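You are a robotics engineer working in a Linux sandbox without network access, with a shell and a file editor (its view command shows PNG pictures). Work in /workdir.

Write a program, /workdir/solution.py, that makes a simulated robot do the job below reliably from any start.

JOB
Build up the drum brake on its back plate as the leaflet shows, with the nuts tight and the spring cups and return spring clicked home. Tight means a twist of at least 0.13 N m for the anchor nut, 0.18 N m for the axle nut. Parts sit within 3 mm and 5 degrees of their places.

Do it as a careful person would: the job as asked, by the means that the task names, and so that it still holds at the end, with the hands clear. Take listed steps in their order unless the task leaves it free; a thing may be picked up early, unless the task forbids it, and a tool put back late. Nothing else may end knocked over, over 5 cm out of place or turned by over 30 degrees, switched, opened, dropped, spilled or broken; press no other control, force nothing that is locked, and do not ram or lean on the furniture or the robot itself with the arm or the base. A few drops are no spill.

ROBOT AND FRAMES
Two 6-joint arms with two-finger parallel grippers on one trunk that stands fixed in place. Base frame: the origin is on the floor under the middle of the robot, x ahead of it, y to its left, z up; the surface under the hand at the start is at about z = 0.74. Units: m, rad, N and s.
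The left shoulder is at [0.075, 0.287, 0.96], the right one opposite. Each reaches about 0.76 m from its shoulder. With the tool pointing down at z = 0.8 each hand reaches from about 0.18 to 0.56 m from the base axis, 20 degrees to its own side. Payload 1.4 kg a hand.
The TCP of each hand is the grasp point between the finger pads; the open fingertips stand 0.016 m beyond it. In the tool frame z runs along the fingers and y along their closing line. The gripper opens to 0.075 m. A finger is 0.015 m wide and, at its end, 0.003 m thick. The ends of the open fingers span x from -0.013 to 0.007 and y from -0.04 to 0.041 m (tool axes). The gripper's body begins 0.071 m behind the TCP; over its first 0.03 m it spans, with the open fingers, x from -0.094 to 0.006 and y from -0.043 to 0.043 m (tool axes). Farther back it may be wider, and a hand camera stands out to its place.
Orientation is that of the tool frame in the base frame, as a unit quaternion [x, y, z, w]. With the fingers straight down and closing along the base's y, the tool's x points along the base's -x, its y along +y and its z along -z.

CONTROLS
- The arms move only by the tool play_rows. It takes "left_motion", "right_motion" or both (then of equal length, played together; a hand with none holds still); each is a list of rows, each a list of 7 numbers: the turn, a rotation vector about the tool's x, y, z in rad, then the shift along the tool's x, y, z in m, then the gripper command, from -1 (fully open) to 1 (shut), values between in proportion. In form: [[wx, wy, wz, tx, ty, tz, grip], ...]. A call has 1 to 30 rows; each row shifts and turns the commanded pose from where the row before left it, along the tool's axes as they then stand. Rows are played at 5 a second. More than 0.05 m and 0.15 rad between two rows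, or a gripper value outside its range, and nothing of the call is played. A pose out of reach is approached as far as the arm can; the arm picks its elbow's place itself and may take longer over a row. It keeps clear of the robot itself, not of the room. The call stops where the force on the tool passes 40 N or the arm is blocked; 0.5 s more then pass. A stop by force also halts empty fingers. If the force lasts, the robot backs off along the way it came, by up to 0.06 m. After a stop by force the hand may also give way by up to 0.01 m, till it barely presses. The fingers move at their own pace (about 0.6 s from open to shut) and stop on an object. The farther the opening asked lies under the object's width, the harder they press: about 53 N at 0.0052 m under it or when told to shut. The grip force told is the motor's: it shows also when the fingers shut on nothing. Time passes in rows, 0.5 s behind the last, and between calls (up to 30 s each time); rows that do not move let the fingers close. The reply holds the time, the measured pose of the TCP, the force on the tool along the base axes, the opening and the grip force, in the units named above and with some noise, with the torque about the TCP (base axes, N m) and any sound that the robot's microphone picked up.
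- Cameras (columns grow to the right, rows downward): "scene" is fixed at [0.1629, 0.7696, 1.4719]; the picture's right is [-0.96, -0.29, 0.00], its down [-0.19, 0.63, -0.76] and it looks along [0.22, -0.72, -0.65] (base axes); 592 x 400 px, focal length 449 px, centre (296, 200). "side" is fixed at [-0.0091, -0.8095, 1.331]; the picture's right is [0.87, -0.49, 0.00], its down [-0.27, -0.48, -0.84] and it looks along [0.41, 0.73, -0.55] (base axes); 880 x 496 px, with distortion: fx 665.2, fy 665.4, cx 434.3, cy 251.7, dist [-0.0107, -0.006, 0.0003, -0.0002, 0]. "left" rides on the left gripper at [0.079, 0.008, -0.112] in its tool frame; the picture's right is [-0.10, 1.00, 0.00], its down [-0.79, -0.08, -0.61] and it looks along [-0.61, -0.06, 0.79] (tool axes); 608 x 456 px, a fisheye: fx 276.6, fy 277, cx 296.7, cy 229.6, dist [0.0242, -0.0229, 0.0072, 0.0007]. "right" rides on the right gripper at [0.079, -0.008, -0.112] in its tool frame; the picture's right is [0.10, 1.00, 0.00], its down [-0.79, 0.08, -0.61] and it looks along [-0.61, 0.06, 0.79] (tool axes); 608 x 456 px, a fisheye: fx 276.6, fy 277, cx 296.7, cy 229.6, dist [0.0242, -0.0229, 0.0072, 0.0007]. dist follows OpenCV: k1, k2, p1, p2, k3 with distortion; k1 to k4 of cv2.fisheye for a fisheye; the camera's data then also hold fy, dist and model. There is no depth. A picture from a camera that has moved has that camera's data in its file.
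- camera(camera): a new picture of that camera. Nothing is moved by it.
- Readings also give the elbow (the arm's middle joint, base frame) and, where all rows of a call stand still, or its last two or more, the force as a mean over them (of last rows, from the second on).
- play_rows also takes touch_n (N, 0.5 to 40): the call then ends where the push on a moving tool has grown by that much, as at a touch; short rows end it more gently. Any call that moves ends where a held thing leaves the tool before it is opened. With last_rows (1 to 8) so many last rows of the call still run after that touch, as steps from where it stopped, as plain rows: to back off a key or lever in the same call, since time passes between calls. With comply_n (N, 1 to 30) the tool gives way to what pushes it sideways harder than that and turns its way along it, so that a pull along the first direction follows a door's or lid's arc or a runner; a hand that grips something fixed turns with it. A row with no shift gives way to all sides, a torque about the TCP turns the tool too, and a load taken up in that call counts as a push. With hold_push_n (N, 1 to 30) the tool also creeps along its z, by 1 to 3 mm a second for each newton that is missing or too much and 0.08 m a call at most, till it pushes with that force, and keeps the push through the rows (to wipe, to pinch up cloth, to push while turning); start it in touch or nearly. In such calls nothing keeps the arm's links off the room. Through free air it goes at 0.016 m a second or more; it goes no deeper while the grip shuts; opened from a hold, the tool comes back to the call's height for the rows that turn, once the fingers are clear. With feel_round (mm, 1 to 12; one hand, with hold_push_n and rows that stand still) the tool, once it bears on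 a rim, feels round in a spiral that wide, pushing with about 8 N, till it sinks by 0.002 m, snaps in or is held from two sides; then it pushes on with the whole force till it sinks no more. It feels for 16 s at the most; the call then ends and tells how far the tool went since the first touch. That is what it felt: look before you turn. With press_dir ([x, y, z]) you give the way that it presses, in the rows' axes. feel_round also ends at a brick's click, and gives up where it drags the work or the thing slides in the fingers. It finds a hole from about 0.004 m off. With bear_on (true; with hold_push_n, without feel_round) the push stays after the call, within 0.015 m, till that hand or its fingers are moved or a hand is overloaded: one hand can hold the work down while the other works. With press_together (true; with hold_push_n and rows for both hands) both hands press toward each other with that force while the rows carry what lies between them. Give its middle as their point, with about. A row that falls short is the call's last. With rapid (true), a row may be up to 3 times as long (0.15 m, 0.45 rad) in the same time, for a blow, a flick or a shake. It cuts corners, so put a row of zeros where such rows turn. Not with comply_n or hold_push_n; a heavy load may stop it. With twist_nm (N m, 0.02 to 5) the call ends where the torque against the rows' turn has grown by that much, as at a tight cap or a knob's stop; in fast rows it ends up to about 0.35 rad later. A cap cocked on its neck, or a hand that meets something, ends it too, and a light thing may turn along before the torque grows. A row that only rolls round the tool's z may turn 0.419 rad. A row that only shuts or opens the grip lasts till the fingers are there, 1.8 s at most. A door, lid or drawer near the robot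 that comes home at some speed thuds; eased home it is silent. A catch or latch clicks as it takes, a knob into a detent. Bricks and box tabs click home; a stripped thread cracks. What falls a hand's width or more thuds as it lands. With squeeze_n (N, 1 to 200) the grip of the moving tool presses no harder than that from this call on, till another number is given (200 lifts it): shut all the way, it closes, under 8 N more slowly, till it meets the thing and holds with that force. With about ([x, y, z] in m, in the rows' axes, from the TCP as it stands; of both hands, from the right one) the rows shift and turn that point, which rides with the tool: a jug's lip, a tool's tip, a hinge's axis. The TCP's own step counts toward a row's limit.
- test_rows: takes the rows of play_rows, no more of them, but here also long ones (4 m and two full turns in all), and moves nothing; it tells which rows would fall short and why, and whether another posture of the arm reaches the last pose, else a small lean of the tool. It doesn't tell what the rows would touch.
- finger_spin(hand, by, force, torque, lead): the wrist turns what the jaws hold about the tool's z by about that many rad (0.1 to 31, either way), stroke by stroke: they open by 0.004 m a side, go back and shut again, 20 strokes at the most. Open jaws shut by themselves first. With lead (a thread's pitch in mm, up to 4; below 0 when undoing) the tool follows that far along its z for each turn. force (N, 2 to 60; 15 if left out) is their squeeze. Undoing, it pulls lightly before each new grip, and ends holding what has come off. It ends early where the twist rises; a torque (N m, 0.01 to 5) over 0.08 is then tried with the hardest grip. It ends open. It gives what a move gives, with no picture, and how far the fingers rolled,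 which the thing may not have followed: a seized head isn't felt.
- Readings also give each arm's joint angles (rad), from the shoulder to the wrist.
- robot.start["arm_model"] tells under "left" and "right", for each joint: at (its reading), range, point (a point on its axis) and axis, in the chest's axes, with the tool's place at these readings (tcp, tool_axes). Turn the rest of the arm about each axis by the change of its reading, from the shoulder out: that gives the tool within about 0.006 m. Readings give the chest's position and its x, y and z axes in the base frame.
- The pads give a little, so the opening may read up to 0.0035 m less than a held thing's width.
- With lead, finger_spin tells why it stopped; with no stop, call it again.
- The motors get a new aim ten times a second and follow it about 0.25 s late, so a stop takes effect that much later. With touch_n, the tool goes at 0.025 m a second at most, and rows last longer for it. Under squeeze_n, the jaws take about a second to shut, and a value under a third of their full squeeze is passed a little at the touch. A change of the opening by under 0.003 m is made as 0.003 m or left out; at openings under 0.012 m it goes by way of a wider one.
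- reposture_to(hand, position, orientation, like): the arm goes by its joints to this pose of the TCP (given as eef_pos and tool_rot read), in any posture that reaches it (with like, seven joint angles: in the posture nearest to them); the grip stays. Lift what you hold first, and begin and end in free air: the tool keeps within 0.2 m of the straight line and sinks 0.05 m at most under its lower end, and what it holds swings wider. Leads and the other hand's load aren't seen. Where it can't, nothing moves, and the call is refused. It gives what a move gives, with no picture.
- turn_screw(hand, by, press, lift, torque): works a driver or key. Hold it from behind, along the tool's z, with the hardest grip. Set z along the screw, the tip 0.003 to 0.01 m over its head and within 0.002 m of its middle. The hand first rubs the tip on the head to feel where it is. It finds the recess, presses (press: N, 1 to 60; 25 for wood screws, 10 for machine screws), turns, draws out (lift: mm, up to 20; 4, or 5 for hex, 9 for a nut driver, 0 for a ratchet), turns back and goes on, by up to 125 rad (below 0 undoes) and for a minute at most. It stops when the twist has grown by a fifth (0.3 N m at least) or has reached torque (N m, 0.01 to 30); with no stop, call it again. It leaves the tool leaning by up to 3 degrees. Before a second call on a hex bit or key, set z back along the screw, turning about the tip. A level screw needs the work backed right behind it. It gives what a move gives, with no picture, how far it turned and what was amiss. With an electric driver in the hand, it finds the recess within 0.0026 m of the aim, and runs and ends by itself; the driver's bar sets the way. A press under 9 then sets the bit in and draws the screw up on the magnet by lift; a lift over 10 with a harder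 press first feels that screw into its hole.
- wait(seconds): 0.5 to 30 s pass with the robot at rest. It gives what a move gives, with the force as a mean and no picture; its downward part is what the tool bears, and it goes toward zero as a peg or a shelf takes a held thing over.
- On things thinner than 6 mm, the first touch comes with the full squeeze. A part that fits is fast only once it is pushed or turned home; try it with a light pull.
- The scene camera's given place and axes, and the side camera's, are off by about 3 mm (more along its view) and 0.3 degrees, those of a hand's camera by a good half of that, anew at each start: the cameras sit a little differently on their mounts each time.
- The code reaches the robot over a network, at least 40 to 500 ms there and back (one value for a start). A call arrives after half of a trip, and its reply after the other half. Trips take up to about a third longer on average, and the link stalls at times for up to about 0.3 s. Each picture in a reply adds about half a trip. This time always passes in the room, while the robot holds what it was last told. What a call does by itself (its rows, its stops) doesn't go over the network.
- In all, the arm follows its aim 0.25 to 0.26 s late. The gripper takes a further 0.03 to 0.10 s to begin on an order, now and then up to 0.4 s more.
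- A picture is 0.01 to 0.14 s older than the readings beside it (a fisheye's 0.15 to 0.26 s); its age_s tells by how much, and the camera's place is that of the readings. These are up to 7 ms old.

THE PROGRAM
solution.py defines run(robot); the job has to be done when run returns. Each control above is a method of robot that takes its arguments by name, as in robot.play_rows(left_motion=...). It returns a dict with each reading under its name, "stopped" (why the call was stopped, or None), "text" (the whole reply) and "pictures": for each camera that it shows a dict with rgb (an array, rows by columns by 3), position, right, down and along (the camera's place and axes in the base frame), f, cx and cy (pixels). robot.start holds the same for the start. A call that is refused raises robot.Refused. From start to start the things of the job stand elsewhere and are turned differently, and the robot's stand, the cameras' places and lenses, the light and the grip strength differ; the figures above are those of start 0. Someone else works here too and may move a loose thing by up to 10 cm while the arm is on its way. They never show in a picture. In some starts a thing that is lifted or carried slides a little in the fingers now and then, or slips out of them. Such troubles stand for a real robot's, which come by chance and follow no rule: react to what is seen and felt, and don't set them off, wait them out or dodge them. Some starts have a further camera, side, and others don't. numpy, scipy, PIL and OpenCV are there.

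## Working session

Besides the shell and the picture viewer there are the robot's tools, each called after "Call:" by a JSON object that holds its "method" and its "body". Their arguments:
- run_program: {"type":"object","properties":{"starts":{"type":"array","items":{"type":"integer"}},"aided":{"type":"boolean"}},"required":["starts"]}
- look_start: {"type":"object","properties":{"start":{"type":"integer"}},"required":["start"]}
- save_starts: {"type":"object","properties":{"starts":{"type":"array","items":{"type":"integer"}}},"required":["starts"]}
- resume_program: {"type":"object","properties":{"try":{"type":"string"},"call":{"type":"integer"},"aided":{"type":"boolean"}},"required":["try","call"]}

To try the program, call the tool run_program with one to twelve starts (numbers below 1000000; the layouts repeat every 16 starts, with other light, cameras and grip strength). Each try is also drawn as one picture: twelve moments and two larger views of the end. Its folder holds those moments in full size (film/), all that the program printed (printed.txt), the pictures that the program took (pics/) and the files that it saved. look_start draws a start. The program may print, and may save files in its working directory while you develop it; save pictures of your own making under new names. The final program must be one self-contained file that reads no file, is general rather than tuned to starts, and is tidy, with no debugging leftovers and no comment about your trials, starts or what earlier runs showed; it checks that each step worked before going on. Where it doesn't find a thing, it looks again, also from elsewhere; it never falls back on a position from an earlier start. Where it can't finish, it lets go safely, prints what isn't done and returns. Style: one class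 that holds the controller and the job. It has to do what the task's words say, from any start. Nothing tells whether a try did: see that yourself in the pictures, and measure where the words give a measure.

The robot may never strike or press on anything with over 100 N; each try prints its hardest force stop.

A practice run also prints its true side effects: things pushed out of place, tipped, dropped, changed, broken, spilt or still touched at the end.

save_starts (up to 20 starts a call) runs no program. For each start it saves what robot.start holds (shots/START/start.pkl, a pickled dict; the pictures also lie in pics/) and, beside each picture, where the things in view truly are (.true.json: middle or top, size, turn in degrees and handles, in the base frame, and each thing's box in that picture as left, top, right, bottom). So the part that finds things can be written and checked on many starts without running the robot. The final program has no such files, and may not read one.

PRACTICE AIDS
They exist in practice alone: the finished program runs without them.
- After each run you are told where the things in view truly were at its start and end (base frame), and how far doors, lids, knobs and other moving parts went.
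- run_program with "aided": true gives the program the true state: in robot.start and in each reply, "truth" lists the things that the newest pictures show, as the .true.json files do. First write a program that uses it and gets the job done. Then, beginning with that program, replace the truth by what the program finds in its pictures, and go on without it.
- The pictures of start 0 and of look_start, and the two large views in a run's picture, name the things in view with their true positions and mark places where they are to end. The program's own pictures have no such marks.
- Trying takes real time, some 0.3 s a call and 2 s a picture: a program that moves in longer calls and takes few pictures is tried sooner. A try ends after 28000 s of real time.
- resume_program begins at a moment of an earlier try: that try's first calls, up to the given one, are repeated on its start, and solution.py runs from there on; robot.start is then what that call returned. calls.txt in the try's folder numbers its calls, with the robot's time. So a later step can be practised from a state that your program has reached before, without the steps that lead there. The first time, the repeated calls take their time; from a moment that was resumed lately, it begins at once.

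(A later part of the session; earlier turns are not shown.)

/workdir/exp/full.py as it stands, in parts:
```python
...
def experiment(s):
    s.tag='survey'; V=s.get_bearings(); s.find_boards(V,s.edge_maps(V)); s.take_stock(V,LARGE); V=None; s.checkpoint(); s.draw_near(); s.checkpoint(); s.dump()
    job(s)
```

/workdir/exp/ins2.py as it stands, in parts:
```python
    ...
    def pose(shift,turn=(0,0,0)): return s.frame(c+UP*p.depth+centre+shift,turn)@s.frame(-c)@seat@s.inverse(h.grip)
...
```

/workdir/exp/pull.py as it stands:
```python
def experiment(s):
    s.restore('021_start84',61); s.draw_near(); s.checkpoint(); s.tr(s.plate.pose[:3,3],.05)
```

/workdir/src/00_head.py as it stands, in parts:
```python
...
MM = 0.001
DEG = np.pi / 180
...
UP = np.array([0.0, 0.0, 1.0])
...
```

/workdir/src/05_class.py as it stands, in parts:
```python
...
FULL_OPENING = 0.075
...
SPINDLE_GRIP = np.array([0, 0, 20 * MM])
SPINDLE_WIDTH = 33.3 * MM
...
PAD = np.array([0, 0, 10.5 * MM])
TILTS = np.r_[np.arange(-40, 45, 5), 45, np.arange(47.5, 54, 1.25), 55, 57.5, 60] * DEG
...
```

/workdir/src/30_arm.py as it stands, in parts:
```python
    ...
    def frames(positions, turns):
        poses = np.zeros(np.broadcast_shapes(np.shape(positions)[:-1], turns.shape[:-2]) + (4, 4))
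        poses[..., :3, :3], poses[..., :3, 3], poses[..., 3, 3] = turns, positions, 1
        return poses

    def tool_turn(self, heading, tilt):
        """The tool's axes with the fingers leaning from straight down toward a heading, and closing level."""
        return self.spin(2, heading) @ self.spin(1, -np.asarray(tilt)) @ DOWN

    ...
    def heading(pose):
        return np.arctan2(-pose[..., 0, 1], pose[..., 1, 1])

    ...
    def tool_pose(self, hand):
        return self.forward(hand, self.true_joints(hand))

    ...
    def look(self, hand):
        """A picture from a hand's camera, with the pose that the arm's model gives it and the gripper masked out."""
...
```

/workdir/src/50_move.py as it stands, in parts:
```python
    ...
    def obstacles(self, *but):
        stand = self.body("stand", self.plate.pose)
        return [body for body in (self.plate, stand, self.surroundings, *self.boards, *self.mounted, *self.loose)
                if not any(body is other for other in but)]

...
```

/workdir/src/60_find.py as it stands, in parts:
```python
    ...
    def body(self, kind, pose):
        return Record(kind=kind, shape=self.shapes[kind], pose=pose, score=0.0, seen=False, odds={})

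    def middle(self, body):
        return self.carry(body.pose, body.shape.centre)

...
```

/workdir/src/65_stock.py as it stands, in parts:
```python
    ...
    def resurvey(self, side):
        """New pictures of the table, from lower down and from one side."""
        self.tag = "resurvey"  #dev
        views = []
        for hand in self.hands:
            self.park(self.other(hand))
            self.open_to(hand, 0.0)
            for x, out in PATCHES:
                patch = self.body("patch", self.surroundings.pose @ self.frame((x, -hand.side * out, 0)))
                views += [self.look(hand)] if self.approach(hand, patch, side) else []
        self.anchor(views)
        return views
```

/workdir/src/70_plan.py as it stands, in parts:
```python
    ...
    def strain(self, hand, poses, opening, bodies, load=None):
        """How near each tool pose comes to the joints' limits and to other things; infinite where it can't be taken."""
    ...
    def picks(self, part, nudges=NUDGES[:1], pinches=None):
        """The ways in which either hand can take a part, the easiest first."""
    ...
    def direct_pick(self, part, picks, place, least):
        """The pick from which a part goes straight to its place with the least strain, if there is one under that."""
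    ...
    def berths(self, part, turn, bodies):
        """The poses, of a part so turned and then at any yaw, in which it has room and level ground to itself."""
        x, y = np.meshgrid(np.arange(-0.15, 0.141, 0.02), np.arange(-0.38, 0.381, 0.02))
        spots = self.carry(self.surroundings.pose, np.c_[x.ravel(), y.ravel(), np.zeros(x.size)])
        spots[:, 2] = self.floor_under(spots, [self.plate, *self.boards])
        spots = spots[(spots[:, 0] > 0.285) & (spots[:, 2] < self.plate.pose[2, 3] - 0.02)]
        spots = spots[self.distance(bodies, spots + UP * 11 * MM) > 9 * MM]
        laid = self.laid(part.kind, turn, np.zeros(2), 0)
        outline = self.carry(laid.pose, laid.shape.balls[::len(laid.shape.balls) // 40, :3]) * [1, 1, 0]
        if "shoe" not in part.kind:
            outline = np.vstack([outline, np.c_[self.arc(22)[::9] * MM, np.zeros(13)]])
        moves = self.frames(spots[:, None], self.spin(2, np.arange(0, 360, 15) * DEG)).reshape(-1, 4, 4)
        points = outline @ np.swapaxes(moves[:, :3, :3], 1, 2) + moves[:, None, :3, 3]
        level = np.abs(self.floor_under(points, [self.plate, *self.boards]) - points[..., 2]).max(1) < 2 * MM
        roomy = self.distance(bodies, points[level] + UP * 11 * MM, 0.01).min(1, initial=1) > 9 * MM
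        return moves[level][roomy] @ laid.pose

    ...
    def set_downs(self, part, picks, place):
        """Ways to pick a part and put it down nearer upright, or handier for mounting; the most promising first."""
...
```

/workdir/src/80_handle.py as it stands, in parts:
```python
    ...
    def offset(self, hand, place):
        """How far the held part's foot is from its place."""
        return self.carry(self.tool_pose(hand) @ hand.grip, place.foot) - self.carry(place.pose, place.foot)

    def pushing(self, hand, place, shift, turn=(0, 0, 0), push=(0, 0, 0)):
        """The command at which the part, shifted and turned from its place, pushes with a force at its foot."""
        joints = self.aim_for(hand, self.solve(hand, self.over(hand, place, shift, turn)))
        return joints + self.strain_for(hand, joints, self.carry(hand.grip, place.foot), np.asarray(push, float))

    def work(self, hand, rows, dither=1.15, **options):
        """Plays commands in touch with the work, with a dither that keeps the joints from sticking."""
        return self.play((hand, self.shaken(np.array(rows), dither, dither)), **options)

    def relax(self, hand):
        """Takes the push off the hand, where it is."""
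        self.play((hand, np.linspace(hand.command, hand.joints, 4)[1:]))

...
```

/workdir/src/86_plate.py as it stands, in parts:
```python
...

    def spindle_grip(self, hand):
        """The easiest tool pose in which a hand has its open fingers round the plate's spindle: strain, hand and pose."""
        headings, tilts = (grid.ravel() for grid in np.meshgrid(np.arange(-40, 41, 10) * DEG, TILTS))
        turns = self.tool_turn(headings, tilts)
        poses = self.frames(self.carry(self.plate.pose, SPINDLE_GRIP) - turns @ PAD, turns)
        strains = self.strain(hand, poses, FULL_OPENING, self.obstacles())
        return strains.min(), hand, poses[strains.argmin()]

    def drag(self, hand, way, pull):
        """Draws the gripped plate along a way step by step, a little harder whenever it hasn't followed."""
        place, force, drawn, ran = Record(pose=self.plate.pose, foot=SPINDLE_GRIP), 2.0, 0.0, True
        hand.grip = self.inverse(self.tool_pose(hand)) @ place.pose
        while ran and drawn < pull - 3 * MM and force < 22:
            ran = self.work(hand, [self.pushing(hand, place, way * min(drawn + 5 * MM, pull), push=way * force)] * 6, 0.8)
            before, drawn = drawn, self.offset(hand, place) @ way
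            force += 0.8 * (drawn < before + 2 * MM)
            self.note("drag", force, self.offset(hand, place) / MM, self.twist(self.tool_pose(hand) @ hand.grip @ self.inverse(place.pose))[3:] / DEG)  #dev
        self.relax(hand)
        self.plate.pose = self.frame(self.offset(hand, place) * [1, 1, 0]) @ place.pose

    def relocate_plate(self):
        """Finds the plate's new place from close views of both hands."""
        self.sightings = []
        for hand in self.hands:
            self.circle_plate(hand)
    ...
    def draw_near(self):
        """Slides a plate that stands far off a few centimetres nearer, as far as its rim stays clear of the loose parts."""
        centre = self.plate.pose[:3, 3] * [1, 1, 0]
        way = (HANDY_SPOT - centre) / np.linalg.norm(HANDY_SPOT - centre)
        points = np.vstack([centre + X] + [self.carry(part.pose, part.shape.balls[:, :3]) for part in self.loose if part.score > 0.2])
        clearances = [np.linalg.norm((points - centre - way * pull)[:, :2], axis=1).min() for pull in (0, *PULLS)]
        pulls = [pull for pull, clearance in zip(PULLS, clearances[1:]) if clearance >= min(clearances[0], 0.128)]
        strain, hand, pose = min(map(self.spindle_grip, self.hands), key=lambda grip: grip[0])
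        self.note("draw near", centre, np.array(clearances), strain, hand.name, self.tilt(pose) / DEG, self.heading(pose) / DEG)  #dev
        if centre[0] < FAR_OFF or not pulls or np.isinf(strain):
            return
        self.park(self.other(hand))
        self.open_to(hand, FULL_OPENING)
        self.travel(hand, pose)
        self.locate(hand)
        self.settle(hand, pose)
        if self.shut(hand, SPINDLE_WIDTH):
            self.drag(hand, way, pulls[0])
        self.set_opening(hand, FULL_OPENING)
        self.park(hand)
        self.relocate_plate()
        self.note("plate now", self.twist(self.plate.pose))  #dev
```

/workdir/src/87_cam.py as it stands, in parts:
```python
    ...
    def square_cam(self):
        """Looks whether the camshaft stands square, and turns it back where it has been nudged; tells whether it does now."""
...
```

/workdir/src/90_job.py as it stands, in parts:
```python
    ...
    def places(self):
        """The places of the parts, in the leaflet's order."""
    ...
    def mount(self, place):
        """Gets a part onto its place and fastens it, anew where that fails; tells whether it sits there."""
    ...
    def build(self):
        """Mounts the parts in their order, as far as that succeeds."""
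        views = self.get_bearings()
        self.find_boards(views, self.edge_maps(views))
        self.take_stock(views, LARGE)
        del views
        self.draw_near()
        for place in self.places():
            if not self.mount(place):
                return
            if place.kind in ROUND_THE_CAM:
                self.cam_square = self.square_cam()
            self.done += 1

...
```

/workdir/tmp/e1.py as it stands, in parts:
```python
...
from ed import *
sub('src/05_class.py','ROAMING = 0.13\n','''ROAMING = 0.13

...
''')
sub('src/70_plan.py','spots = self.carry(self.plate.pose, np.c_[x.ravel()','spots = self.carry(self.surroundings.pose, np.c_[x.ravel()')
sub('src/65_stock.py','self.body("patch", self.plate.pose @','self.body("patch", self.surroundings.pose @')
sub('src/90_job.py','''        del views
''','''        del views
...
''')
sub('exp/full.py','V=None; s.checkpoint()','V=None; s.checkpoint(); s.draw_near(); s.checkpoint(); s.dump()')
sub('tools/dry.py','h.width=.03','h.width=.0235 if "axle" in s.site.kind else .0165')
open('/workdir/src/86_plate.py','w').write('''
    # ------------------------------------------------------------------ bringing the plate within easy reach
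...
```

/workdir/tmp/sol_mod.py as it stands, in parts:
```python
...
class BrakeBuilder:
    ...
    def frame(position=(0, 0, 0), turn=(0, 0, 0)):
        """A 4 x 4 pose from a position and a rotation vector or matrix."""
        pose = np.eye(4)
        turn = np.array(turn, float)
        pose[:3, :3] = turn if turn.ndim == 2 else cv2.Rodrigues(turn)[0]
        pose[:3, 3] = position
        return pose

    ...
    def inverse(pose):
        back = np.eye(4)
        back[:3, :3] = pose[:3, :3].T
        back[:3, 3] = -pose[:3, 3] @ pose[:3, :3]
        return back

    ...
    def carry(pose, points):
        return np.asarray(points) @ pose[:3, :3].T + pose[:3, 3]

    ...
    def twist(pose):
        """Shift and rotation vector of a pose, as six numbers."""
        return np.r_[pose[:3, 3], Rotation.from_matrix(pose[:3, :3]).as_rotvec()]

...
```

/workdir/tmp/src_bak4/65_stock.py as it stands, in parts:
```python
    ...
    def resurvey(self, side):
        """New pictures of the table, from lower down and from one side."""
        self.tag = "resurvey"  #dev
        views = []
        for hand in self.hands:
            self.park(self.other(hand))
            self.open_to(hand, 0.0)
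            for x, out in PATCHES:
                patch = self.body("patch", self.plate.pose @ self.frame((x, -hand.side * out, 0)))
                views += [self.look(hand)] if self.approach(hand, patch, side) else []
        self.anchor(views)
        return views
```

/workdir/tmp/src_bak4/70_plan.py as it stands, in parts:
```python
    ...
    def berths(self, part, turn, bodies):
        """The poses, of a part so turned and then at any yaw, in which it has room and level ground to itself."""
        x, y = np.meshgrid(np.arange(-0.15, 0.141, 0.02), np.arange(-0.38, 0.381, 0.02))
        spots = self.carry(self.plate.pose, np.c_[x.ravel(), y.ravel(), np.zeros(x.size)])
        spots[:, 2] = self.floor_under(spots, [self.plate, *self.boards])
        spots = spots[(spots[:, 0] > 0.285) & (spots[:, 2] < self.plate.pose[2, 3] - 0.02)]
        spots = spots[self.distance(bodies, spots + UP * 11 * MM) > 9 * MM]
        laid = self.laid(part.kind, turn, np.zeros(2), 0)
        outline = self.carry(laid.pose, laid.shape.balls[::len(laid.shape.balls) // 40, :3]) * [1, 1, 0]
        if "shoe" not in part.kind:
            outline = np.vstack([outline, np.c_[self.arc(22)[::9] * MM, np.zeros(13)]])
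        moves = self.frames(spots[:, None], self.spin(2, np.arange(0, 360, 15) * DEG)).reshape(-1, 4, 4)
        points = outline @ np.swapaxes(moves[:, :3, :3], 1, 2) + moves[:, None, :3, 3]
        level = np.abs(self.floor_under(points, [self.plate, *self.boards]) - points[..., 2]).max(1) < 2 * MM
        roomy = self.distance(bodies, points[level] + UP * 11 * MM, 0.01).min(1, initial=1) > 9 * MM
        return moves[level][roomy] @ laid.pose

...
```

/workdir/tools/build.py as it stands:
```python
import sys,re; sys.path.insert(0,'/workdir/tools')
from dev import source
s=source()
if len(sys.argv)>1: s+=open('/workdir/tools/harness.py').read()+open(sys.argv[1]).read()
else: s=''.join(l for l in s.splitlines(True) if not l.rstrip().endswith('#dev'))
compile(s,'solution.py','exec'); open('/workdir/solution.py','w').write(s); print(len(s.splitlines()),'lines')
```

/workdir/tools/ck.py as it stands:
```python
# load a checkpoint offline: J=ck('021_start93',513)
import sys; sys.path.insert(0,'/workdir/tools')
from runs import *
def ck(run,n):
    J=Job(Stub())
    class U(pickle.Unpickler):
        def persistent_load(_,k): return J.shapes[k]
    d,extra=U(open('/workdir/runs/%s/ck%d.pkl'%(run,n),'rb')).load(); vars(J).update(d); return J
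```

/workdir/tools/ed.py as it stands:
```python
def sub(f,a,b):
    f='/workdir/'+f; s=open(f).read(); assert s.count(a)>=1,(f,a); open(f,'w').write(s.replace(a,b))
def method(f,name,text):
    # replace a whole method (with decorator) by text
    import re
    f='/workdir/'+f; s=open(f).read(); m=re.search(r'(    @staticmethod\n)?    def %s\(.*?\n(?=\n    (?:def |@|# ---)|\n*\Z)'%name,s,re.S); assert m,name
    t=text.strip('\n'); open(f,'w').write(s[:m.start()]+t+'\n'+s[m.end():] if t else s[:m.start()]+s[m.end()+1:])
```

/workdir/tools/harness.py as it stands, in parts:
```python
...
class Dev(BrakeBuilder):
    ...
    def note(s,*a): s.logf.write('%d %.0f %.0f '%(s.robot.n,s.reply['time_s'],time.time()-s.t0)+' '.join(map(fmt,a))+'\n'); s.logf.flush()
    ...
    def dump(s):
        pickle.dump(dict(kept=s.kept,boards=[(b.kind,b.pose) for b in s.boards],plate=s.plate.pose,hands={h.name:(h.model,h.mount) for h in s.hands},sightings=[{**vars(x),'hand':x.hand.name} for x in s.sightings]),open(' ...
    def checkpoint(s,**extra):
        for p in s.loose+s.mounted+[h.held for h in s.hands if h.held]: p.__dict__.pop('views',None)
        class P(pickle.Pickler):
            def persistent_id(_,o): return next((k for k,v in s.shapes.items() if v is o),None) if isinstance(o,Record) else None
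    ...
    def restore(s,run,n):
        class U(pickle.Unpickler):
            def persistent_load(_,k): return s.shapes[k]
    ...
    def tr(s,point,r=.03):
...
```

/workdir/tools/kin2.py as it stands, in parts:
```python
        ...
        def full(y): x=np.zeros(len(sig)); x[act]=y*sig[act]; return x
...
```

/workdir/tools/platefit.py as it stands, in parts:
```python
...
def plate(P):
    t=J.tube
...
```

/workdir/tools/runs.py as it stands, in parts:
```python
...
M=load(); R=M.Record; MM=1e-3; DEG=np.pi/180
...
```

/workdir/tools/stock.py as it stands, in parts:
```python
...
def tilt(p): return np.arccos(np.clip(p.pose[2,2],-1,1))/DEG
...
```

```bash
cd /workdir; grep -v " sight \| route " runs/023_start84/log.txt | cut -c1-400
```

```text
61 156 0 draw near [0.606 -0.0753 0] [0.1687 0.1495 0.153 0.1568] 0.137 right 40 20
63 165 4 settle right [-0.01 -0.08 1.44 -0.48 0.24 0.07] [-5.32 -3.17 -7.35]
64 169 6 settle right [-0.17 -0.09 0.28 0.02 -0.09 -0.02] [-0.66 -2.12 -0.93]
65 169 8 located 0.369 [-0.0231 -0.7508 -0.0538]
66 174 9 settle right [0.06 -0.07 -0.44 0.11 0.08 0.08] [1.83 1.36 3.31]
67 178 11 settle right [-0.01 0.33 -0.29 0.40 0.00 0.09] [-0.73 -0.34 -2.42]
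69 180 12 shut right 33.3 33.7 54.8
70 182 14 drag 2.8 [-0.3554 0.7305 0.228] [0.2274 -0.438 0.0904]
71 184 15 drag 3.6 [-0.59 1.16 0.19] [0.3399 -0.469 0.1545]
72 187 17 drag 4.4 [-0.97 1.56 -0.19] [0.3391 -0.4731 0.1552]
73 189 19 drag 5.2 [-1.17 1.86 -0.09] [0.3383 -0.4748 0.1555]
74 191 20 drag 6 [-1.53 2.31 -0.17] [0.5453 -0.5924 0.3472]
75 193 22 drag 6.8 [-1.80 2.61 -0.29] [0.5862 -0.8065 0.3336]
76 195 24 drag 7.6 [-2.04 2.80 -0.25] [0.74 -1.03 0.38]
77 198 26 drag 8.4 [-2.33 3.34 -0.01] [0.7266 -0.9486 0.3842]
78 200 28 drag 9.2 [-2.55 3.53 -0.18] [0.695 -0.8021 0.3702]
79 202 30 drag 10 [-3.44 4.02 -0.76] [0.6737 -0.7032 0.378]
80 204 31 drag 10.8 [-3.97 3.90 -1.14] [0.6504 -0.5924 0.385]
81 206 33 drag 11.6 [-4.14 4.31 -0.97] [0.6718 -0.7043 0.3784]
82 208 35 drag 12.4 [-4.44 4.57 -0.80] [0.96 -1.04 0.45]
83 211 37 drag 13.2 [-4.54 4.77 -1.03] [0.96 -1.04 0.45]
84 213 38 drag 14 [-5.14 5.27 -0.99] [0.9027 -0.9428 0.564]
85 215 40 drag 14.8 [-5.35 5.66 -1.16] [0.8991 -0.9388 0.5643]
86 217 42 drag 15.6 [-5.62 5.96 -1.17] [0.92 -1.05 0.56]
87 219 44 drag 16.4 [-5.81 6.38 -1.17] [1.03 -1.03 0.59]
88 222 45 drag 17.2 [-6.03 6.57 -1.32] [1.00 -0.93 0.60]
89 224 47 drag 18 [-6.22 6.88 -1.40] [1.11 -0.91 0.64]
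90 226 48 drag 18.8 [-6.61 7.28 -1.35] [1.11 -0.91 0.64]
91 229 50 stopped stopped in row 7 (right hand): the arm was blocked; the commanded pose is now the measured one
91 229 50 drag 19.6 [-2.53 3.21 -0.41] [0.90 -1.70 0.21]
96 244 58 settle left [0.01 0.98 -3.47 2.00 -0.16 0.31] [1.39 -1.92 7.24]
97 248 59 settle left [0.10 -0.34 2.30 -0.93 -0.06 0.17] [-4.01 1.31 -7.76]
98 252 61 settle left [0.08 -0.13 -2.24 0.73 -0.24 0.06] [2.75 -3.98 11.91]
99 256 63 settle left [-0.10 0.16 -0.57 0.17 0.17 0.03] [1.84 0.59 1.30]
101 262 66 settle left [0.04 -0.51 1.89 -0.77 -0.11 0.17] [-2.79 0.78 -5.26]
102 266 68 settle left [-0.13 -0.48 1.87 -0.84 -0.14 -0.12] [-1.25 2.44 -5.26]
103 270 70 settle left [-0.11 0.22 0.12 0.02 -0.21 -0.11] [-0.04 1.07 -3.29]
104 274 71 settle left [0.19 0.79 -2.22 1.71 0.46 0.20] [-0.77 -0.61 2.26]
106 280 75 settle left [-0.06 0.54 -0.51 0.43 -0.31 -0.12] [-0.66 0.09 -2.56]
109 291 80 settle right [0.50 0.30 1.80 0.55 -1.68 0.24] [-12.64 6.07 -11.96]
110 295 82 settle right [0.26 0.55 -1.54 1.11 -0.56 0.28] [-1.61 4.39 2.03]
111 299 84 settle right [0.04 0.68 0.82 -0.26 -0.37 -0.09] [-2.80 0.39 -10.04]
112 303 85 settle right [-0.01 -0.50 0.09 0.03 -0.02 0.03] [-0.10 0.01 3.97]
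114 309 89 settle right [-0.14 0.14 0.93 -0.58 -0.08 0.05] [-0.91 -1.93 -6.43]
115 313 91 settle right [-0.03 0.18 -0.68 0.15 0.03 -0.18] [2.03 0.24 2.47]
116 317 92 settle right [0.12 -0.31 1.18 -0.37 0.20 0.20] [-3.18 -0.38 -3.99]
117 321 94 settle right [0.01 0.08 -2.34 0.99 0.03 0.03] [4.70 2.04 12.93]
119 327 97 settle right [-0.02 -0.69 1.58 -0.89 -0.12 -0.07] [-1.57 -0.52 -1.45]
121 333 101 settle right [-0.04 -0.52 1.10 -0.55 0.25 0.07] [-0.58 -1.56 -0.61]
123 337 104 relocated [-0.76 -3.04 -1.08 0.22 0.12 -0.05] [0.41 -2.50 -0.34 0.07 0.13 0.04] [1.11 -2.62 -0.38 -0.07 0.10 0.12] [2.42 -2.65 0.73 0.07 -0.08 -0.03] [1.95 -2.16 0.97 -0.02 -0.11 -0.07] [1.13 -1.87 -0.85 -0.04 -0.14 -0.18] [1.46 -2.25 -0.38 -0.04 -0.13 -0.00]
123 337 104 plate now [0.61 -0.08 0.79 0.00 0.00 -0.00]
123 337 104 CHECKPOINT 123 survey
123 337 104 end 337 2.73
```

```bash
cd /workdir && python - <<'E'
import sys; sys.path.insert(0,'/workdir/tools')
from ed import *
method('src/86_plate.py','spindle_grip','''
    def spindle_grip(self, hand, way):
        """The flattest easy pose in which a hand that pulls along a way has its open fingers round the spindle: strain, hand, pose."""
        turns = self.tool_turn(np.arctan2(*-way[1::-1]), TILTS)
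        poses = self.frames(self.carry(self.plate.pose, SPINDLE_GRIP) - turns @ PAD, turns)
        strains = self.strain(hand, poses, FULL_OPENING, self.obstacles()) - 2 * TILTS
        return strains.min(), hand, poses[strains.argmin()]
''')
method('src/86_plate.py','drag','''
    def drag(self, hand, way, pull):
        """Draws the gripped plate along a way step by step, a little harder whenever it hasn't followed.

        The pull slants up toward the wrist, which spares that joint and takes some weight off the stand."""
        place, force, drawn, ran = Record(pose=self.plate.pose, foot=SPINDLE_GRIP), 8.0, 0.0, True
        hand.grip = self.inverse(self.tool_pose(hand)) @ place.pose
        while ran and drawn < pull - 3 * MM and force < 36:
            push = (0.87 * way + 0.5 * UP) * force
            ran = self.work(hand, [self.pushing(hand, place, way * min(drawn + 5 * MM, pull), push=push)] * 6, 0.8)
            before, drawn = drawn, self.offset(hand, place) @ way
            force += 1.5 * (drawn < before + 2 * MM)
            self.note("drag", force, self.offset(hand, place) / MM, self.twist(self.tool_pose(hand) @ hand.grip @ self.inverse(place.pose))[3:] / DEG, np.array(self.reply[hand.name + "_contact_force"]))  #dev
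        self.relax(hand)
        self.plate.pose = self.frame(self.offset(hand, place) * [1, 1, 0]) @ place.pose
''')
sub('src/86_plate.py','min(map(self.spindle_grip, self.hands), key','min((self.spindle_grip(hand, way) for hand in self.hands), key')
E
python tools/build.py exp/pull.py
```

```text
2781 lines
```

Call:
{"method": "resume_program", "body": {"try": "021_start84", "call": 61, "aided": true}}

```text
start 84: the program ran to its end; ended at 355 s after 64 calls; force stops 0; side effects: none; picture: runs/024_start84/film.png
truly, at the start (base frame, m): anchor bush middle [0.415, 0.129, 0.75], turned -57.0 degrees; left trailer brakeshoe middle [0.664, 0.263, 0.769], turned -90.0 degrees; cam roller middle [0.675, 0.132, 0.759], turned -53.0 degrees; blue steady spring middle [0.63, 0.125, 0.759], turned -90.0 degrees; anchor bush middle [0.45, -0.264, 0.762], turned -2.0 degrees; right trailer brakeshoe middle [0.665, -0.413, 0.769], turned -90.0 degrees; cam roller middle [0.56, -0.274, 0.759], turned 68.0 degrees; blue steady spring middle [0.63, -0.275, 0.759], turned -90.0 degrees; flanged cam bush middle [0.537, 0.369, 0.75], turned -179.0 degrees; brake camshaft middle [0.424, 0.211, 0.765], turned 180.0 degrees; anchor link middle [0.522, 0.143, 0.762], turned -90.0 degrees; alloy hub middle [0.462, -0.431, 0.778], turned -136.0 degrees; black axle washer middle [0.495, -0.29, 0.762], turned -90.0 degrees; spring cup middle [0.726, 0.154, 0.756], turned 157.0 degrees; anchor nut middle [0.415, 0.252, 0.745], turned -91.0 degrees; spring cup middle [0.449, -0.16, 0.744], turned -22.0 degrees
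truly, at the end (base frame, m): anchor bush middle [0.415, 0.129, 0.75], turned -57.0 degrees; left trailer brakeshoe middle [0.664, 0.263, 0.769], turned -90.0 degrees; cam roller middle [0.675, 0.132, 0.759], turned -53.0 degrees; blue steady spring middle [0.63, 0.125, 0.759], turned -90.0 degrees; anchor bush middle [0.45, -0.264, 0.762], turned -2.0 degrees; right trailer brakeshoe middle [0.665, -0.413, 0.769], turned -90.0 degrees; cam roller middle [0.56, -0.274, 0.759], turned 68.0 degrees; blue steady spring middle [0.63, -0.275, 0.759], turned -90.0 degrees; flanged cam bush middle [0.537, 0.369, 0.75], turned -179.0 degrees; brake camshaft middle [0.424, 0.211, 0.765], turned 180.0 degrees; anchor link middle [0.522, 0.143, 0.762], turned -90.0 degrees; alloy hub middle [0.462, -0.431, 0.778], turned -136.0 degrees; black axle washer middle [0.495, -0.29, 0.762], turned -90.0 degrees; spring cup middle [0.726, 0.154, 0.756], turned 157.0 degrees; anchor nut middle [0.415, 0.252, 0.745], turned -91.0 degrees; spring cup middle [0.449, -0.16, 0.744], turned -22.0 degrees
```

```bash
cd /workdir; grep -v " sight \| route \| settle " runs/024_start84/log.txt | cut -c1-400
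```

```text
61 156 0 draw near [0.606 -0.0753 0] [0.1687 0.1495 0.153 0.1568] -1.71 left 60 -25.8
65 170 9 located 0.438 [-0.4437 -0.3928 0.3283]
71 189 18 shut left 33.3 33.7 55.1
72 191 20 drag 9.5 [0.1282 0.3378 -0.3987] [-0.3757 -0.8741 -0.1354] [7.70 -4.00 -1.70]
73 193 21 drag 11 [0.0774 0.146 0.0023] [-0.4287 -0.8545 -0.3072] [9.30 -5.90 -1.60]
74 196 24 drag 12.5 [-0.1116 -0.0411 0.103] [-0.4257 -0.8569 -0.303] [10.20 -6.20 -2.00]
75 198 26 drag 14 [-0.0925 0.0885 0.4325] [-0.46 -1.10 -0.30] [9.90 -4.80 -2.90]
76 200 29 drag 15.5 [-0.1629 -0.2127 0.665] [-0.46 -1.11 -0.30] [10.60 -5.10 -3.70]
77 202 30 drag 17 [-0.0528 0.0156 0.963] [-0.52 -1.10 -0.19] [12.10 -6.80 -5.00]
78 204 32 drag 18.5 [-0.1481 -0.3142 0.9854] [-0.46 -1.11 -0.29] [14.50 -7.30 -3.80]
79 206 34 drag 20 [-0.14 -0.18 1.26] [-0.53 -1.16 -0.21] [16.20 -9.00 -4.00]
80 209 36 drag 21.5 [-0.34 -0.17 1.25] [-0.53 -1.16 -0.21] [13.60 -6.60 -6.10]
81 211 38 drag 23 [-0.31 -0.29 1.71] [-0.53 -1.17 -0.21] [16.80 -8.00 -6.90]
82 213 40 drag 24.5 [-0.51 -0.13 1.78] [-0.56 -1.41 -0.20] [18.90 -9.30 -8.60]
83 215 42 drag 26 [-0.65 -0.33 1.70] [-0.62 -1.39 -0.37] [19.50 -9.00 -9.50]
84 217 44 drag 27.5 [-0.63 -0.46 2.09] [-0.59 -1.24 -0.36] [20.60 -11.20 -9.00]
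85 220 46 drag 29 [-0.72 -0.65 2.30] [-0.59 -1.25 -0.36] [22.00 -11.80 -10.80]
86 222 48 drag 30.5 [-0.72 -0.65 2.41] [-0.59 -1.25 -0.36] [21.70 -11.00 -10.60]
87 224 50 drag 32 [-0.93 -0.85 2.64] [-0.54 -1.27 -0.18] [22.90 -11.80 -12.30]
88 226 52 drag 33.5 [-1.01 -1.05 2.86] [-0.54 -1.28 -0.17] [26.20 -12.20 -12.00]
89 228 53 drag 35 [-1.17 -1.12 2.88] [-0.61 -1.41 -0.36] [25.30 -13.20 -13.00]
90 230 55 drag 36.5 [-1.24 -1.20 3.08] [-0.63 -1.51 -0.34] [25.70 -12.60 -13.30]
125 355 119 relocated [-1.20 -1.34 -0.93 0.19 0.06 -0.03] [0.43 -0.22 0.91 -0.06 0.08 0.32] [-0.33 -1.53 -1.05 -0.05 -0.00 -0.01] [0.49 -0.88 -0.47 -0.12 -0.05 0.12] [0.16 -1.00 0.89 -0.17 0.05 -0.01] [0.53 -0.91 0.14 -0.07 -0.09 0.05] [0.41 -0.53 0.30 -0.03 -0.15 0.09]
125 355 119 plate now [0.61 -0.08 0.79 0.00 0.00 -0.00]
125 355 119 CHECKPOINT 125 survey
125 355 119 end 355 2.92
```

```bash
cd /workdir && rm src/86_plate.py exp/pull.py && python - <<'E'
import sys,re; sys.path.insert(0,'/workdir/tools')
from ed import *
s=open('src/05_class.py').read()
s=re.sub(r'\n# A plate that stands far off.*?SPINDLE_WIDTH = 33.3 \* MM\n','',s,flags=re.S); open('src/05_class.py','w').write(s)
sub('src/70_plan.py','spots = self.carry(self.surroundings.pose, np.c_[x.ravel()','spots = self.carry(self.plate.pose, np.c_[x.ravel()')
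sub('src/65_stock.py','self.body("patch", self.surroundings.pose @','self.body("patch", self.plate.pose @')
sub('src/90_job.py','        self.draw_near()\n','')
sub('exp/full.py','; s.draw_near(); s.checkpoint(); s.dump()','')
E
diff <(cat tmp/src_bak4/05_class.py) src/05_class.py; grep -n "PLATE MOVED" runs/0{18,19,20,21}*/log.txt | head; cat tmp/z.py | head -40
```

```text
106c106
<                for way in [(np.sin(angle), np.cos(angle), 0) for angle in np.array([-36, -24, -12, 5, 19, 33, 45, 90]) * DEG]]
---
>                for way in [(np.sin(angle), np.cos(angle), 0) for angle in np.array([-30, -24, -14, 5, 31, 90]) * DEG]]
108c108
< TILTS = np.r_[np.arange(-40, 45, 5), np.arange(45, 61, 2.5)] * DEG
---
> TILTS = np.r_[np.arange(-40, 45, 5), 45, np.arange(47.5, 54, 1.25), 55, 57.5, 60] * DEG
110c110,112
< NUDGES = ((0, 0), (0, 2), (3, 0), (-3, 0), (0, 4), (3, 3), (-3, 3), (0, 6), (0, 8), (0, 12))
---
> NUDGES = ((0, 0), (0, 2), (3, 0), (-3, 0), (0, 4), (3, 3), (-3, 3), (0, 6), (-3, 6), (0, 8), (-4, 8), (0, 12))
> # How far back the hand may slant on its first way up from a pinch, as from under the plate's rim.
> SLANTS = (0, 0.02, 0.04)
runs/018_start59/log.txt:924:543 1552 2930 PLATE MOVED
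runs/018_start59/log.txt:1125:659 1904 3524 PLATE MOVED
runs/019_start51/log.txt:326:164 484 1255 PLATE MOVED
runs/019_start51/log.txt:335:173 512 1303 PLATE MOVED
runs/019_start54/log.txt:420:269 792 1747 PLATE MOVED
runs/020_start65/log.txt:932:665 1945 3580 PLATE MOVED
runs/020_start68/log.txt:632:418 1271 3089 PLATE MOVED
runs/020_start68/log.txt:741:511 1576 3625 PLATE MOVED
runs/020_start68/log.txt:1053:767 2261 4626 PLATE MOVED
runs/020_start68/log.txt:1659:1347 3874 7271 PLATE MOVED
# z.py RUN half x y z(plate frame mm) n...
import sys; sys.path.insert(0,'/workdir/tools')
from runs import *
run='runs/'+sys.argv[1]; half=float(sys.argv[2]); p=np.array(list(map(float,sys.argv[3:6])))*MM; ns=list(map(int,sys.argv[6:]))
K=[k['n'] for k in pickle.load(open(run+'/state.pkl','rb'))['kept']]; ns=[min(K,key=lambda k:abs(k-n)) for n in ns]
J,V,T=loadrun(run,repose=False,only=lambda k:k['n'] in ns); ims=[]
for v in V:
    im=zoom(J,v,J.carry(J.plate.pose,p) if not os.environ.get('ABS') else p,half/1000,int(os.environ.get('PX',300))).copy(); cv2.putText(im,'%d %s'%(v.n,v.tag),(3,14),0,.5,(0,0,255),1); ims.append(im)
c=int(os.environ.get('C',4)); ims+=[ims[0]*0]*(-len(ims)%c if len(ims)>c else 0); cv2.imwrite('tmp/m.png',np.vstack([np.hstack(ims[i:i+c]) for i in range(0,len(ims),c)]))
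```

```bash
cd /workdir && for f in runs/0{18,19,20}*/log.txt; do grep -B3 -A3 "PLATE MOVED" $f | grep -E "located|MOVED|TRUE" | sed "s|^|$(echo $f | cut -c6-16) |" | cut -c1-110; done; grep -h "located" runs/021*/log.txt | awk '{gsub(/[][]/,""); d=sqrt($6*$6+$7*$7); if (d>6 || $8>1.5 || $8<-1.5) print}' | head -30
```

```text
018_start59 543 1552 2930 located 0.225 [6.55 -2.36 -0.40]
018_start59 543 1552 2930 PLATE MOVED
018_start59 659 1904 3524 located 0.209 [-6.74 3.10 0.50]
018_start59 659 1904 3524 PLATE MOVED
019_start51 164 484 1255 located 0.422 [6.41 0.14 -0.11]
019_start51 164 484 1255 PLATE MOVED
019_start51 173 512 1303 located 0.394 [-6.39 -0.62 0.01]
019_start51 173 512 1303 PLATE MOVED
019_start54 269 792 1747 located 0.322 [26.59 -15.44 -2.02]
019_start54 269 792 1747 PLATE MOVED
020_start65 665 1945 3580 located 0.363 [0.81 -1.47 2.40]
020_start65 665 1945 3580 PLATE MOVED
020_start68 418 1271 3089 located 0.222 [-0.90 0.96 1.86]
020_start68 418 1271 3089 PLATE MOVED
020_start68 420 1275 3094 located 0.214 [-1.17 -0.11 -0.38]
020_start68 511 1576 3625 located 0.221 [1.15 -0.19 -2.40]
020_start68 511 1576 3625 PLATE MOVED
020_start68 767 2261 4626 located 0.241 [0.55 0.76 2.01]
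020_start68 767 2261 4626 PLATE MOVED
020_start68 767 2261 4626   TRUE anchor bush [-1.15 -23.22 -12.21] 0 None
020_start68 767 2261 4626   TRUE anchor bush [-3.15 24.78 -12.21] 0 None
020_start68 1347 3874 7271 located 0.216 [-1.13 -1.21 -2.24]
020_start68 1347 3874 7271 PLATE MOVED
020_start69 525 1510 2764 located 0.317 [-1.78 0.61 1.81]
020_start69 525 1510 2764 PLATE MOVED
020_start69 525 1510 2764   TRUE anchor bush [1.85 1.87 -22.88] 0 None
020_start69 525 1510 2764   TRUE anchor link [1.85 -22.13 -10.88] 0 None
020_start69 632 1824 3361 located 0.299 [0.02 -1.59 -1.81]
020_start69 632 1824 3361 PLATE MOVED
020_start69 632 1824 3361   TRUE anchor bush [1.14 0.91 -23.83] 180 None
020_start69 632 1824 3361   TRUE anchor link [1.14 24.91 -11.83] 0 None
020_start69 703 2047 3793 located 0.288 [1.22 3.07 1.94]
020_start69 703 2047 3793 PLATE MOVED
020_start69 1084 3154 5555 located 0.303 [-0.19 -0.51 -2.06]
020_start69 1084 3154 5555 PLATE MOVED
020_start69 1086 3160 5563 located 0.275 [0.914 -0.6428 0.4697]
020_start70 147 464 1109 located 0.401 [8.95 -7.34 0.12]
020_start70 147 464 1109 PLATE MOVED
020_start70 166 521 1195 located 0.371 [-9.18 6.56 -0.12]
020_start70 166 521 1195 PLATE MOVED
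020_start70 166 521 1195   TRUE flanged cam bush [-0.339 0.4284 -0.847] 0 None
020_start72 117 361 954 located 0.365 [5.34 3.69 -0.16]
020_start72 117 361 954 PLATE MOVED
020_start72 154 474 1124 located 0.4 [-6.50 -5.18 0.06]
020_start72 154 474 1124 PLATE MOVED
020_start72 280 869 1689 located 0.324 [4.81 3.79 0.27]
020_start72 280 869 1689 PLATE MOVED
020_start72 914 2727 4829 located 0.344 [6.62 4.40 -0.12]
020_start72 914 2727 4829 PLATE MOVED
020_start72 928 2752 4911 located 0.252 [14.63 14.33 2.55]
020_start72 928 2752 4911 PLATE MOVED
020_start72 935 2780 4972 located 0.378 [-25.06 -18.83 -2.18]
020_start72 935 2780 4972 PLATE MOVED
020_start78 117 381 998 located 0.381 [2.95 -6.23 -0.11]
020_start78 117 381 998 PLATE MOVED
020_start78 174 563 1271 located 0.412 [-0.87 6.41 0.48]
020_start78 174 563 1271 PLATE MOVED
020_start78 174 563 1272   TRUE anchor bush [-3.33 0.40 -1.99] 180 None
258 767 1323 located 0.282 4.18 -4.32 0.01
242 745 1258 located 0.401 9.03 -5.38 0.09
265 822 1400 located 0.373 7.99 -7.24 0.12
279 866 1482 located 0.316 7.15 -3.24 0.18
292 903 1551 located 0.237 7.88 -3.41 0.24
305 940 1620 located 0.199 8.69 -3.39 0.22
577 1666 2914 located 0.34 1.57 -4.54 -2.34
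592 1704 3013 located 0.364 1.18 -2.73 -2.22
596 1719 3027 located 0.331 1.15 0.24 -2.77
603 1737 3046 located 0.285 0.90 -0.28 -2.66
626 1801 3153 located 0.36 2.84 -1.06 -2.40
649 1866 3235 located 0.324 1.19 0.04 -2.74
682 1949 3352 located 0.337 3.08 -1.99 -2.21
710 2028 3419 located 0.29 2.72 0.04 -1.99
712 2032 3425 located 0.287 1.98 -0.92 -2.22
723 2062 3476 located 0.297 2.48 -0.89 -2.45
729 2082 3516 located 0.292 0.99 -1.68 -2.25
735 2098 3544 located 0.302 2.36 -0.86 -2.29
741 2117 3583 located 0.293 2.38 -0.90 -2.31
747 2136 3627 located 0.29 2.30 -0.33 -2.23
754 2159 3671 located 0.297 1.86 -0.95 -2.44
759 2172 3690 located 0.297 2.09 -0.99 -2.43
764 2184 3713 located 0.298 1.73 -1.06 -2.48
789 2261 3816 located 0.343 1.92 -0.70 -3.20
114 346 753 located 0.367 5.19 3.55 -0.15
116 350 759 located 0.373 5.59 4.10 -0.03
127 381 804 located 0.366 5.12 4.56 -0.03
141 417 854 located 0.337 4.49 5.27 -0.04
394 1123 1977 located 0.311 8.86 6.16 0.12
642 1799 2995 located 0.241 6.11 -0.23 0.64
```

```bash
cd /workdir && cat > exp/rol.py <<'E'
lg=Dev.let_go
def let_go(s,h):
    if h.held and s.tag.startswith('mount'):
        s.tag='prelet'; s.look(h); s.tr(s.middle(s.body(s.site.kind,s.site.pose)),.02)
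    lg(s,h)
Dev.let_go=let_go
def experiment(s):
    s.restore('021_start84',473)
    for i,p in enumerate(s.places()):
        if i in (6,7):
            s.note('=====',i,p.kind); t=s.reply['time_s']; ok=s.mount(p); ok and s.note('SQUARE',s.square_cam()); s.note('RESULT',i,p.kind,ok,s.reply['time_s']-t); s.checkpoint(); s.dump()
            if s.reply['time_s']>2300: break
E
python tools/build.py exp/rol.py
```

```text
2723 lines
```

Call:
{"method": "resume_program", "body": {"try": "021_start84", "call": 473, "aided": true}}

```text
start 84: the program ran to its end; ended at 2151 s after 228 calls; force stops 0; side effects: none; picture: runs/025_start84/film.png
truly, at the start (base frame, m): anchor bush middle [0.415, 0.129, 0.75], turned -57.0 degrees; left trailer brakeshoe middle [0.664, 0.263, 0.769], turned -90.0 degrees; cam roller middle [0.675, 0.132, 0.759], turned -53.0 degrees; blue steady spring middle [0.63, 0.125, 0.759], turned -90.0 degrees; anchor bush middle [0.45, -0.264, 0.762], turned -2.0 degrees; right trailer brakeshoe middle [0.665, -0.413, 0.769], turned -90.0 degrees; cam roller middle [0.56, -0.274, 0.759], turned 68.0 degrees; blue steady spring middle [0.63, -0.275, 0.759], turned -90.0 degrees; flanged cam bush middle [0.537, 0.369, 0.75], turned -179.0 degrees; brake camshaft middle [0.424, 0.211, 0.765], turned 180.0 degrees; anchor link middle [0.522, 0.143, 0.762], turned -90.0 degrees; alloy hub middle [0.462, -0.431, 0.778], turned -136.0 degrees; black axle washer middle [0.495, -0.29, 0.762], turned -90.0 degrees; spring cup middle [0.726, 0.154, 0.756], turned 157.0 degrees; anchor nut middle [0.415, 0.252, 0.745], turned -91.0 degrees; spring cup middle [0.449, -0.16, 0.744], turned -22.0 degrees
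truly, at the end (base frame, m): anchor bush middle [0.524, -0.051, 0.8], turned -83.0 degrees; left trailer brakeshoe middle [0.603, -0.014, 0.807], turned -90.0 degrees; cam roller middle [0.675, 0.132, 0.759], turned -53.0 degrees; blue steady spring middle [0.63, 0.125, 0.759], turned -90.0 degrees; anchor bush middle [0.525, -0.099, 0.8], turned 8.0 degrees; right trailer brakeshoe middle [0.605, -0.136, 0.807], turned -90.0 degrees; cam roller middle [0.686, -0.053, 0.816], turned -67.0 degrees; blue steady spring middle [0.63, -0.275, 0.759], turned -90.0 degrees; flanged cam bush middle [0.687, -0.075, 0.788], turned 157.0 degrees; brake camshaft middle [0.687, -0.076, 0.8], turned 90.0 degrees; anchor link middle [0.522, 0.143, 0.762], turned -90.0 degrees; alloy hub middle [0.462, -0.431, 0.778], turned -136.0 degrees; black axle washer middle [0.495, -0.29, 0.762], turned -90.0 degrees; spring cup middle [0.726, 0.154, 0.756], turned 157.0 degrees; anchor nut middle [0.415, 0.252, 0.745], turned -91.0 degrees; spring cup middle [0.449, -0.16, 0.744], turned -22.0 degrees
```

```bash
cd /workdir; grep -v " sight \| route \| settle \| held \| located " runs/025_start84/log.txt | cut -d' ' -f1,4- | cut -c1-150
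```

```text
473 ===== 6 roller
477 inspected roller [0.56 -0.2757 0.7595] 1.71e-06 0.671 roller/0:0.66 cup/180:0.26 cup/180:0.25
477 plan roller ('right', 1.86, 49) False
482 resight roller 0.278 [-0.04 1.16 0.40]
486 shut right 20.7 19.7 55.2
488 PUT False
501 inspected roller [0.4714 -0.1953 0.7488] 1.71e-06 0.689 roller/0:0.69 roller/90:0.23 roller/90:0.23
501 plan roller ('right', 1.04, 48) False
506 resight roller 0.283 [-0.42 -2.13 -0.56]
509 shut right 20.7 19.7 54.8
516 offset [-0.94 2.89 19.93]
521 offset [-3.15 0.42 -0.49]
525 touched [-3.09 -0.08 -7.11] [0.2906 -0.9568 0]
526 swept [-2.77 -0.80 -7.33]
527 lowered [-4.64 -1.13 5.41] 6
532 wiggled [-3.48 -0.65 7.38] 5.34 [1.97 0.90 1.41] [-0.5271 -0.088 -0.4588] [-0.77 2.26 -0.74] [-0.67 -3.07 -0.21]
532 PUT True
534   TRUE cam roller [-3.52 -2.00 5.73] 1 -66
537 check roller [-0.04 0 -0.06 -0.06 -0.06] [0 0 0] [0 0 0]
541 check roller [0.3488 0.3834 -0.0353 -0.0384 -0.0218] [1.13 -0.19 -1.00] [0.0476 0.0417 -0.0006]
541   TRUE cam roller [-2.52 -2.00 -1.27] 0 -67
545 cam 0.319 198 -0.0767 [1.73 0.64 -0.46]
545   TRUE brake camshaft [-0.9769 -0.5102 -0.6474] 0 90
545 SQUARE True
545 RESULT 6 roller True 236
545 CHECKPOINT 545 square cam
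545 ===== 7 roller
550 inspected roller [0.6759 0.1331 0.7589] 1.71e-06 0.467 roller/0:0.44 anchor nut/0:0.13 roller/16:0.12
550 plan roller None False
554 inspected cup [0.7246 0.1555 0.7568] 0 0.315 cup/0:0.31 anchor nut/0:0.23 anchor nut/0:0.22
554 plan roller None False
558 inspected steady spring [0.6299 0.1254 0.7597] 1.21e-06 0.499 steady spring/0:0.49 steady spring/90:0.42 steady spring/90:0.39
558 plan roller None False
563 inspected anchor nut [0.6359 -0.3712 0.757] 0 0.733 anchor nut/0:0.72 cup/180:0.46 cup/180:0.46
567 inspected cup [0.4496 -0.1604 0.7454] 1.21e-06 0.655 cup/0:0.65 cup/180:0.49 anchor nut/0:0.33
572 inspected anchor nut [0.4162 0.2513 0.7452] 1.91e-06 0.63 anchor nut/0:0.63 cup/180:0.42 cup/180:0.42
577 inspected washer [0.4943 -0.2908 0.7648] 0 0.746 washer/0:0.74 cup/90:0.01 cup/90:-0.02
623 large hub [0.462 -0.4321 0.78] 0.781
623 large hub [0.4528 -0.5239 0.7656] 0.0406
623 large hub [0.4211 -0.4777 0.7548] -0.0556
623 large hub [0.4835 -0.29 0.7768] -0.21
623 spring [2.08 -2.63 -17.22 -38.55 -23.54 -37.79 -24.35 -11.16 -2.11 -1.52 -5.66 -16.24 -10.21 -10.51 -1.71]
623 large link [0.5229 0.1428 0.7631] 0.691
623 large link [0.4148 0.279 0.7542] -0.128
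623 large link [0.4148 0.2255 0.7521] -0.115
623 large link [0.6507 0.1286 0.7617] 0.109
623 large link [0.4702 0.2004 0.7592] -0.145
623 stock hub [0.462 -0.4321 0.78] 0.251 {'hub': 0.78}
623 stock link [0.5229 0.1428 0.7631] 1.47 {'link': 0.69}
623 stock return spring [0.4666 0.2037 0.7666] 1.42 {'return spring': 0.52}
623 stock steady spring [0.6302 -0.2759 0.761] 0 {'steady spring': 0.58}
623 stock axle nut [0.505 -0.3321 0.7585] 0 {'axle nut': 0.64}
623 stock anchor nut [0.5226 -0.149 0.801] 90 {'roller': -0.31, 'cup': 0.08, 'anchor nut': 0.15}
673 large hub [0.4618 -0.4328 0.7799] 0.729
673 large hub [0.36 0.2293 0.7827] 0.0465
673 large hub [0.482 -0.2982 0.7731] -0.213
673 large hub [0.5051 0.2949 0.7753] -0.218
673 large hub [0.3608 0.3292 0.7944] 0.102
673 spring [-0.20 -3.39 -12.09 -16.22 -14.21 -25.14 -15.50 -4.96 -1.65 -2.91 -7.36 -17.56 -19.69 -13.18 -3.16]
673 large link [0.5229 0.1435 0.7649] 0.673
673 large link [0.415 0.2307 0.7532] -0.068
673 large link [0.5012 -0.3086 0.7606] -0.0951
673 large link [0.4154 0.2757 0.758] 0.0488
673 large link [0.4759 0.3133 0.7569] -0.13
673 stock hub [0.4618 -0.4328 0.7799] 0.377 {'hub': 0.73}
673 stock link [0.5229 0.1435 0.7649] 0.658 {'link': 0.67}
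673 stock return spring [0.4657 0.2101 0.7761] 3.22 {'return spring': 0.5}
673 stock steady spring [0.6309 -0.277 0.7599] 1.21e-06 {'steady spring': 0.56}
673 stock steady spring [0.6324 0.1253 0.7601] 0 {'steady spring': 0.56}
673 stock cup [0.4494 -0.1606 0.7454] 2.09e-06 {'cup': 0.77, 'roller': 0.32, 'anchor nut': 0.38}
673 stock anchor nut [0.6359 -0.3733 0.757] 8.54e-07 {'anchor nut': 0.73, 'cup': 0.5, 'roller': 0.27}
673 stock axle nut [0.5052 -0.3337 0.7584] 0 {'axle nut': 0.69}
673 stock washer [0.495 -0.2908 0.7639] 0 {'roller': -0.23, 'anchor nut': -0.04, 'cup': 0.03, 'washer': 0.7}
673 stock cup [0.7269 0.1546 0.7573] 1.21e-06 {'roller': 0.32, 'cup': 0.59, 'anchor nut': 0.41}
673 stock anchor nut [0.4151 0.2518 0.745] 0 {'cup': 0.58, 'roller': 0.3, 'anchor nut': 0.77}
673 stock washer [0.5227 -0.1032 0.8129] 1.21e-06 {'roller': 0.1, 'cup': -0.11, 'anchor nut': 0.09, 'washer': 0.14}
677 inspected cup [0.4495 -0.1611 0.7456] 1.71e-06 0.617 cup/0:0.62 cup/180:0.46 cup/180:0.45
682 inspected cup [0.7272 0.1565 0.7569] 1.21e-06 0.451 cup/0:0.45 anchor nut/0:0.32 anchor nut/0:0.32
687 inspected anchor nut [0.6364 -0.3713 0.7577] 0 0.732 anchor nut/0:0.72 cup/180:0.50 cup/180:0.49
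692 inspected anchor nut [0.4168 0.2518 0.7455] 0 0.643 cup/180:0.42 cup/180:0.42 cup/0:0.31
701 inspected washer [0.4943 -0.2913 0.7644] 2.7e-06 0.72 washer/0:0.71 cup/90:-0.01 cup/90:-0.01
701 RESULT 7 roller False 473
701 CHECKPOINT 701 inspect washer
701 end 2150 427
```

```bash
cd /workdir && cat > tmp/q5.py <<'E'
import sys,time; sys.path.insert(0,'/workdir/tools')
from ck import *
J=ck('025_start84',701); J.spent=[]
p=list(J.places())[7]
print([(b.kind,J.middle(b).round(3).tolist(),b.seen) for b in J.loose])
part=[b for b in J.loose if b.kind=='roller'][0]
P=J.picks(part,M.NUDGES); print(len(P),[(q.hand.name[0],round(J.tilt(q.pose)/DEG),round(J.heading(q.pose)/DEG),round(float(q.strain),1)) for q in P[:8]])
for dx in (0,-1,-2,-3,-5):
    b=J.body('roller',J.frame(M.X*dx*1e-3)@part.pose); J.loose=[x for x in J.loose if x.kind!='roller']+[b]; print(dx,len(J.picks(b,M.NUDGES)))
J.loose=[x for x in J.loose if x.kind!='roller']+[part]
for pick,seat,res in M.islice(J.set_downs(part,P,p),12):
    loose=J.loose; J.loose=[b for b in loose if b is not part]; Q=J.picks(res); d=J.direct_pick(res,Q,p,np.inf); print(seat[:3,3].round(3),len(Q),d and d.strain,J.least); J.loose=loose
E
export OMP_NUM_THREADS=1 OPENBLAS_NUM_THREADS=1; python tmp/q5.py
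```

```text
[('roller', [0.676, 0.133, 0.759], True), ('hub', [0.462, -0.433, 0.78], False), ('link', [0.523, 0.143, 0.765], False), ('return spring', [0.466, 0.21, 0.776], False), ('steady spring', [0.631, -0.277, 0.76], False), ('steady spring', [0.632, 0.125, 0.76], False), ('axle nut', [0.505, -0.334, 0.758], False), ('cup', [0.45, -0.161, 0.746], True), ('cup', [0.727, 0.157, 0.757], True), ('anchor nut', [0.636, -0.371, 0.758], True), ('anchor nut', [0.417, 0.252, 0.745], True), ('washer', [0.494, -0.291, 0.764], True)]
54 [('l', 35, -15, 0.6), ('l', 40, -15, 0.6), ('l', 40, -30, 0.6), ('l', 40, 0, 0.6), ('l', 40, -45, 0.6), ('l', 40, 15, 0.6), ('l', 45, -15, 0.7), ('l', 45, -30, 0.7)]
0 54
-1 54
-2 55
-3 56
-5 56
[ 0.456 -0.115  0.741] 304 None inf
[ 0.456 -0.115  0.741] 304 None inf
[ 0.456 -0.115  0.741] 304 None inf
[ 0.476 -0.195  0.741] 267 None inf
[ 0.456 -0.115  0.741] 304 None inf
[ 0.456 -0.115  0.741] 304 None inf
[ 0.476 -0.195  0.741] 267 None inf
[ 0.456 -0.115  0.741] 304 None inf
[ 0.456 -0.115  0.741] 304 None inf
[ 0.462 -0.071  0.751] 69 None inf
[0.461 0.01  0.751] 91 None inf
[ 0.454 -0.022  0.751] 62 None inf
```

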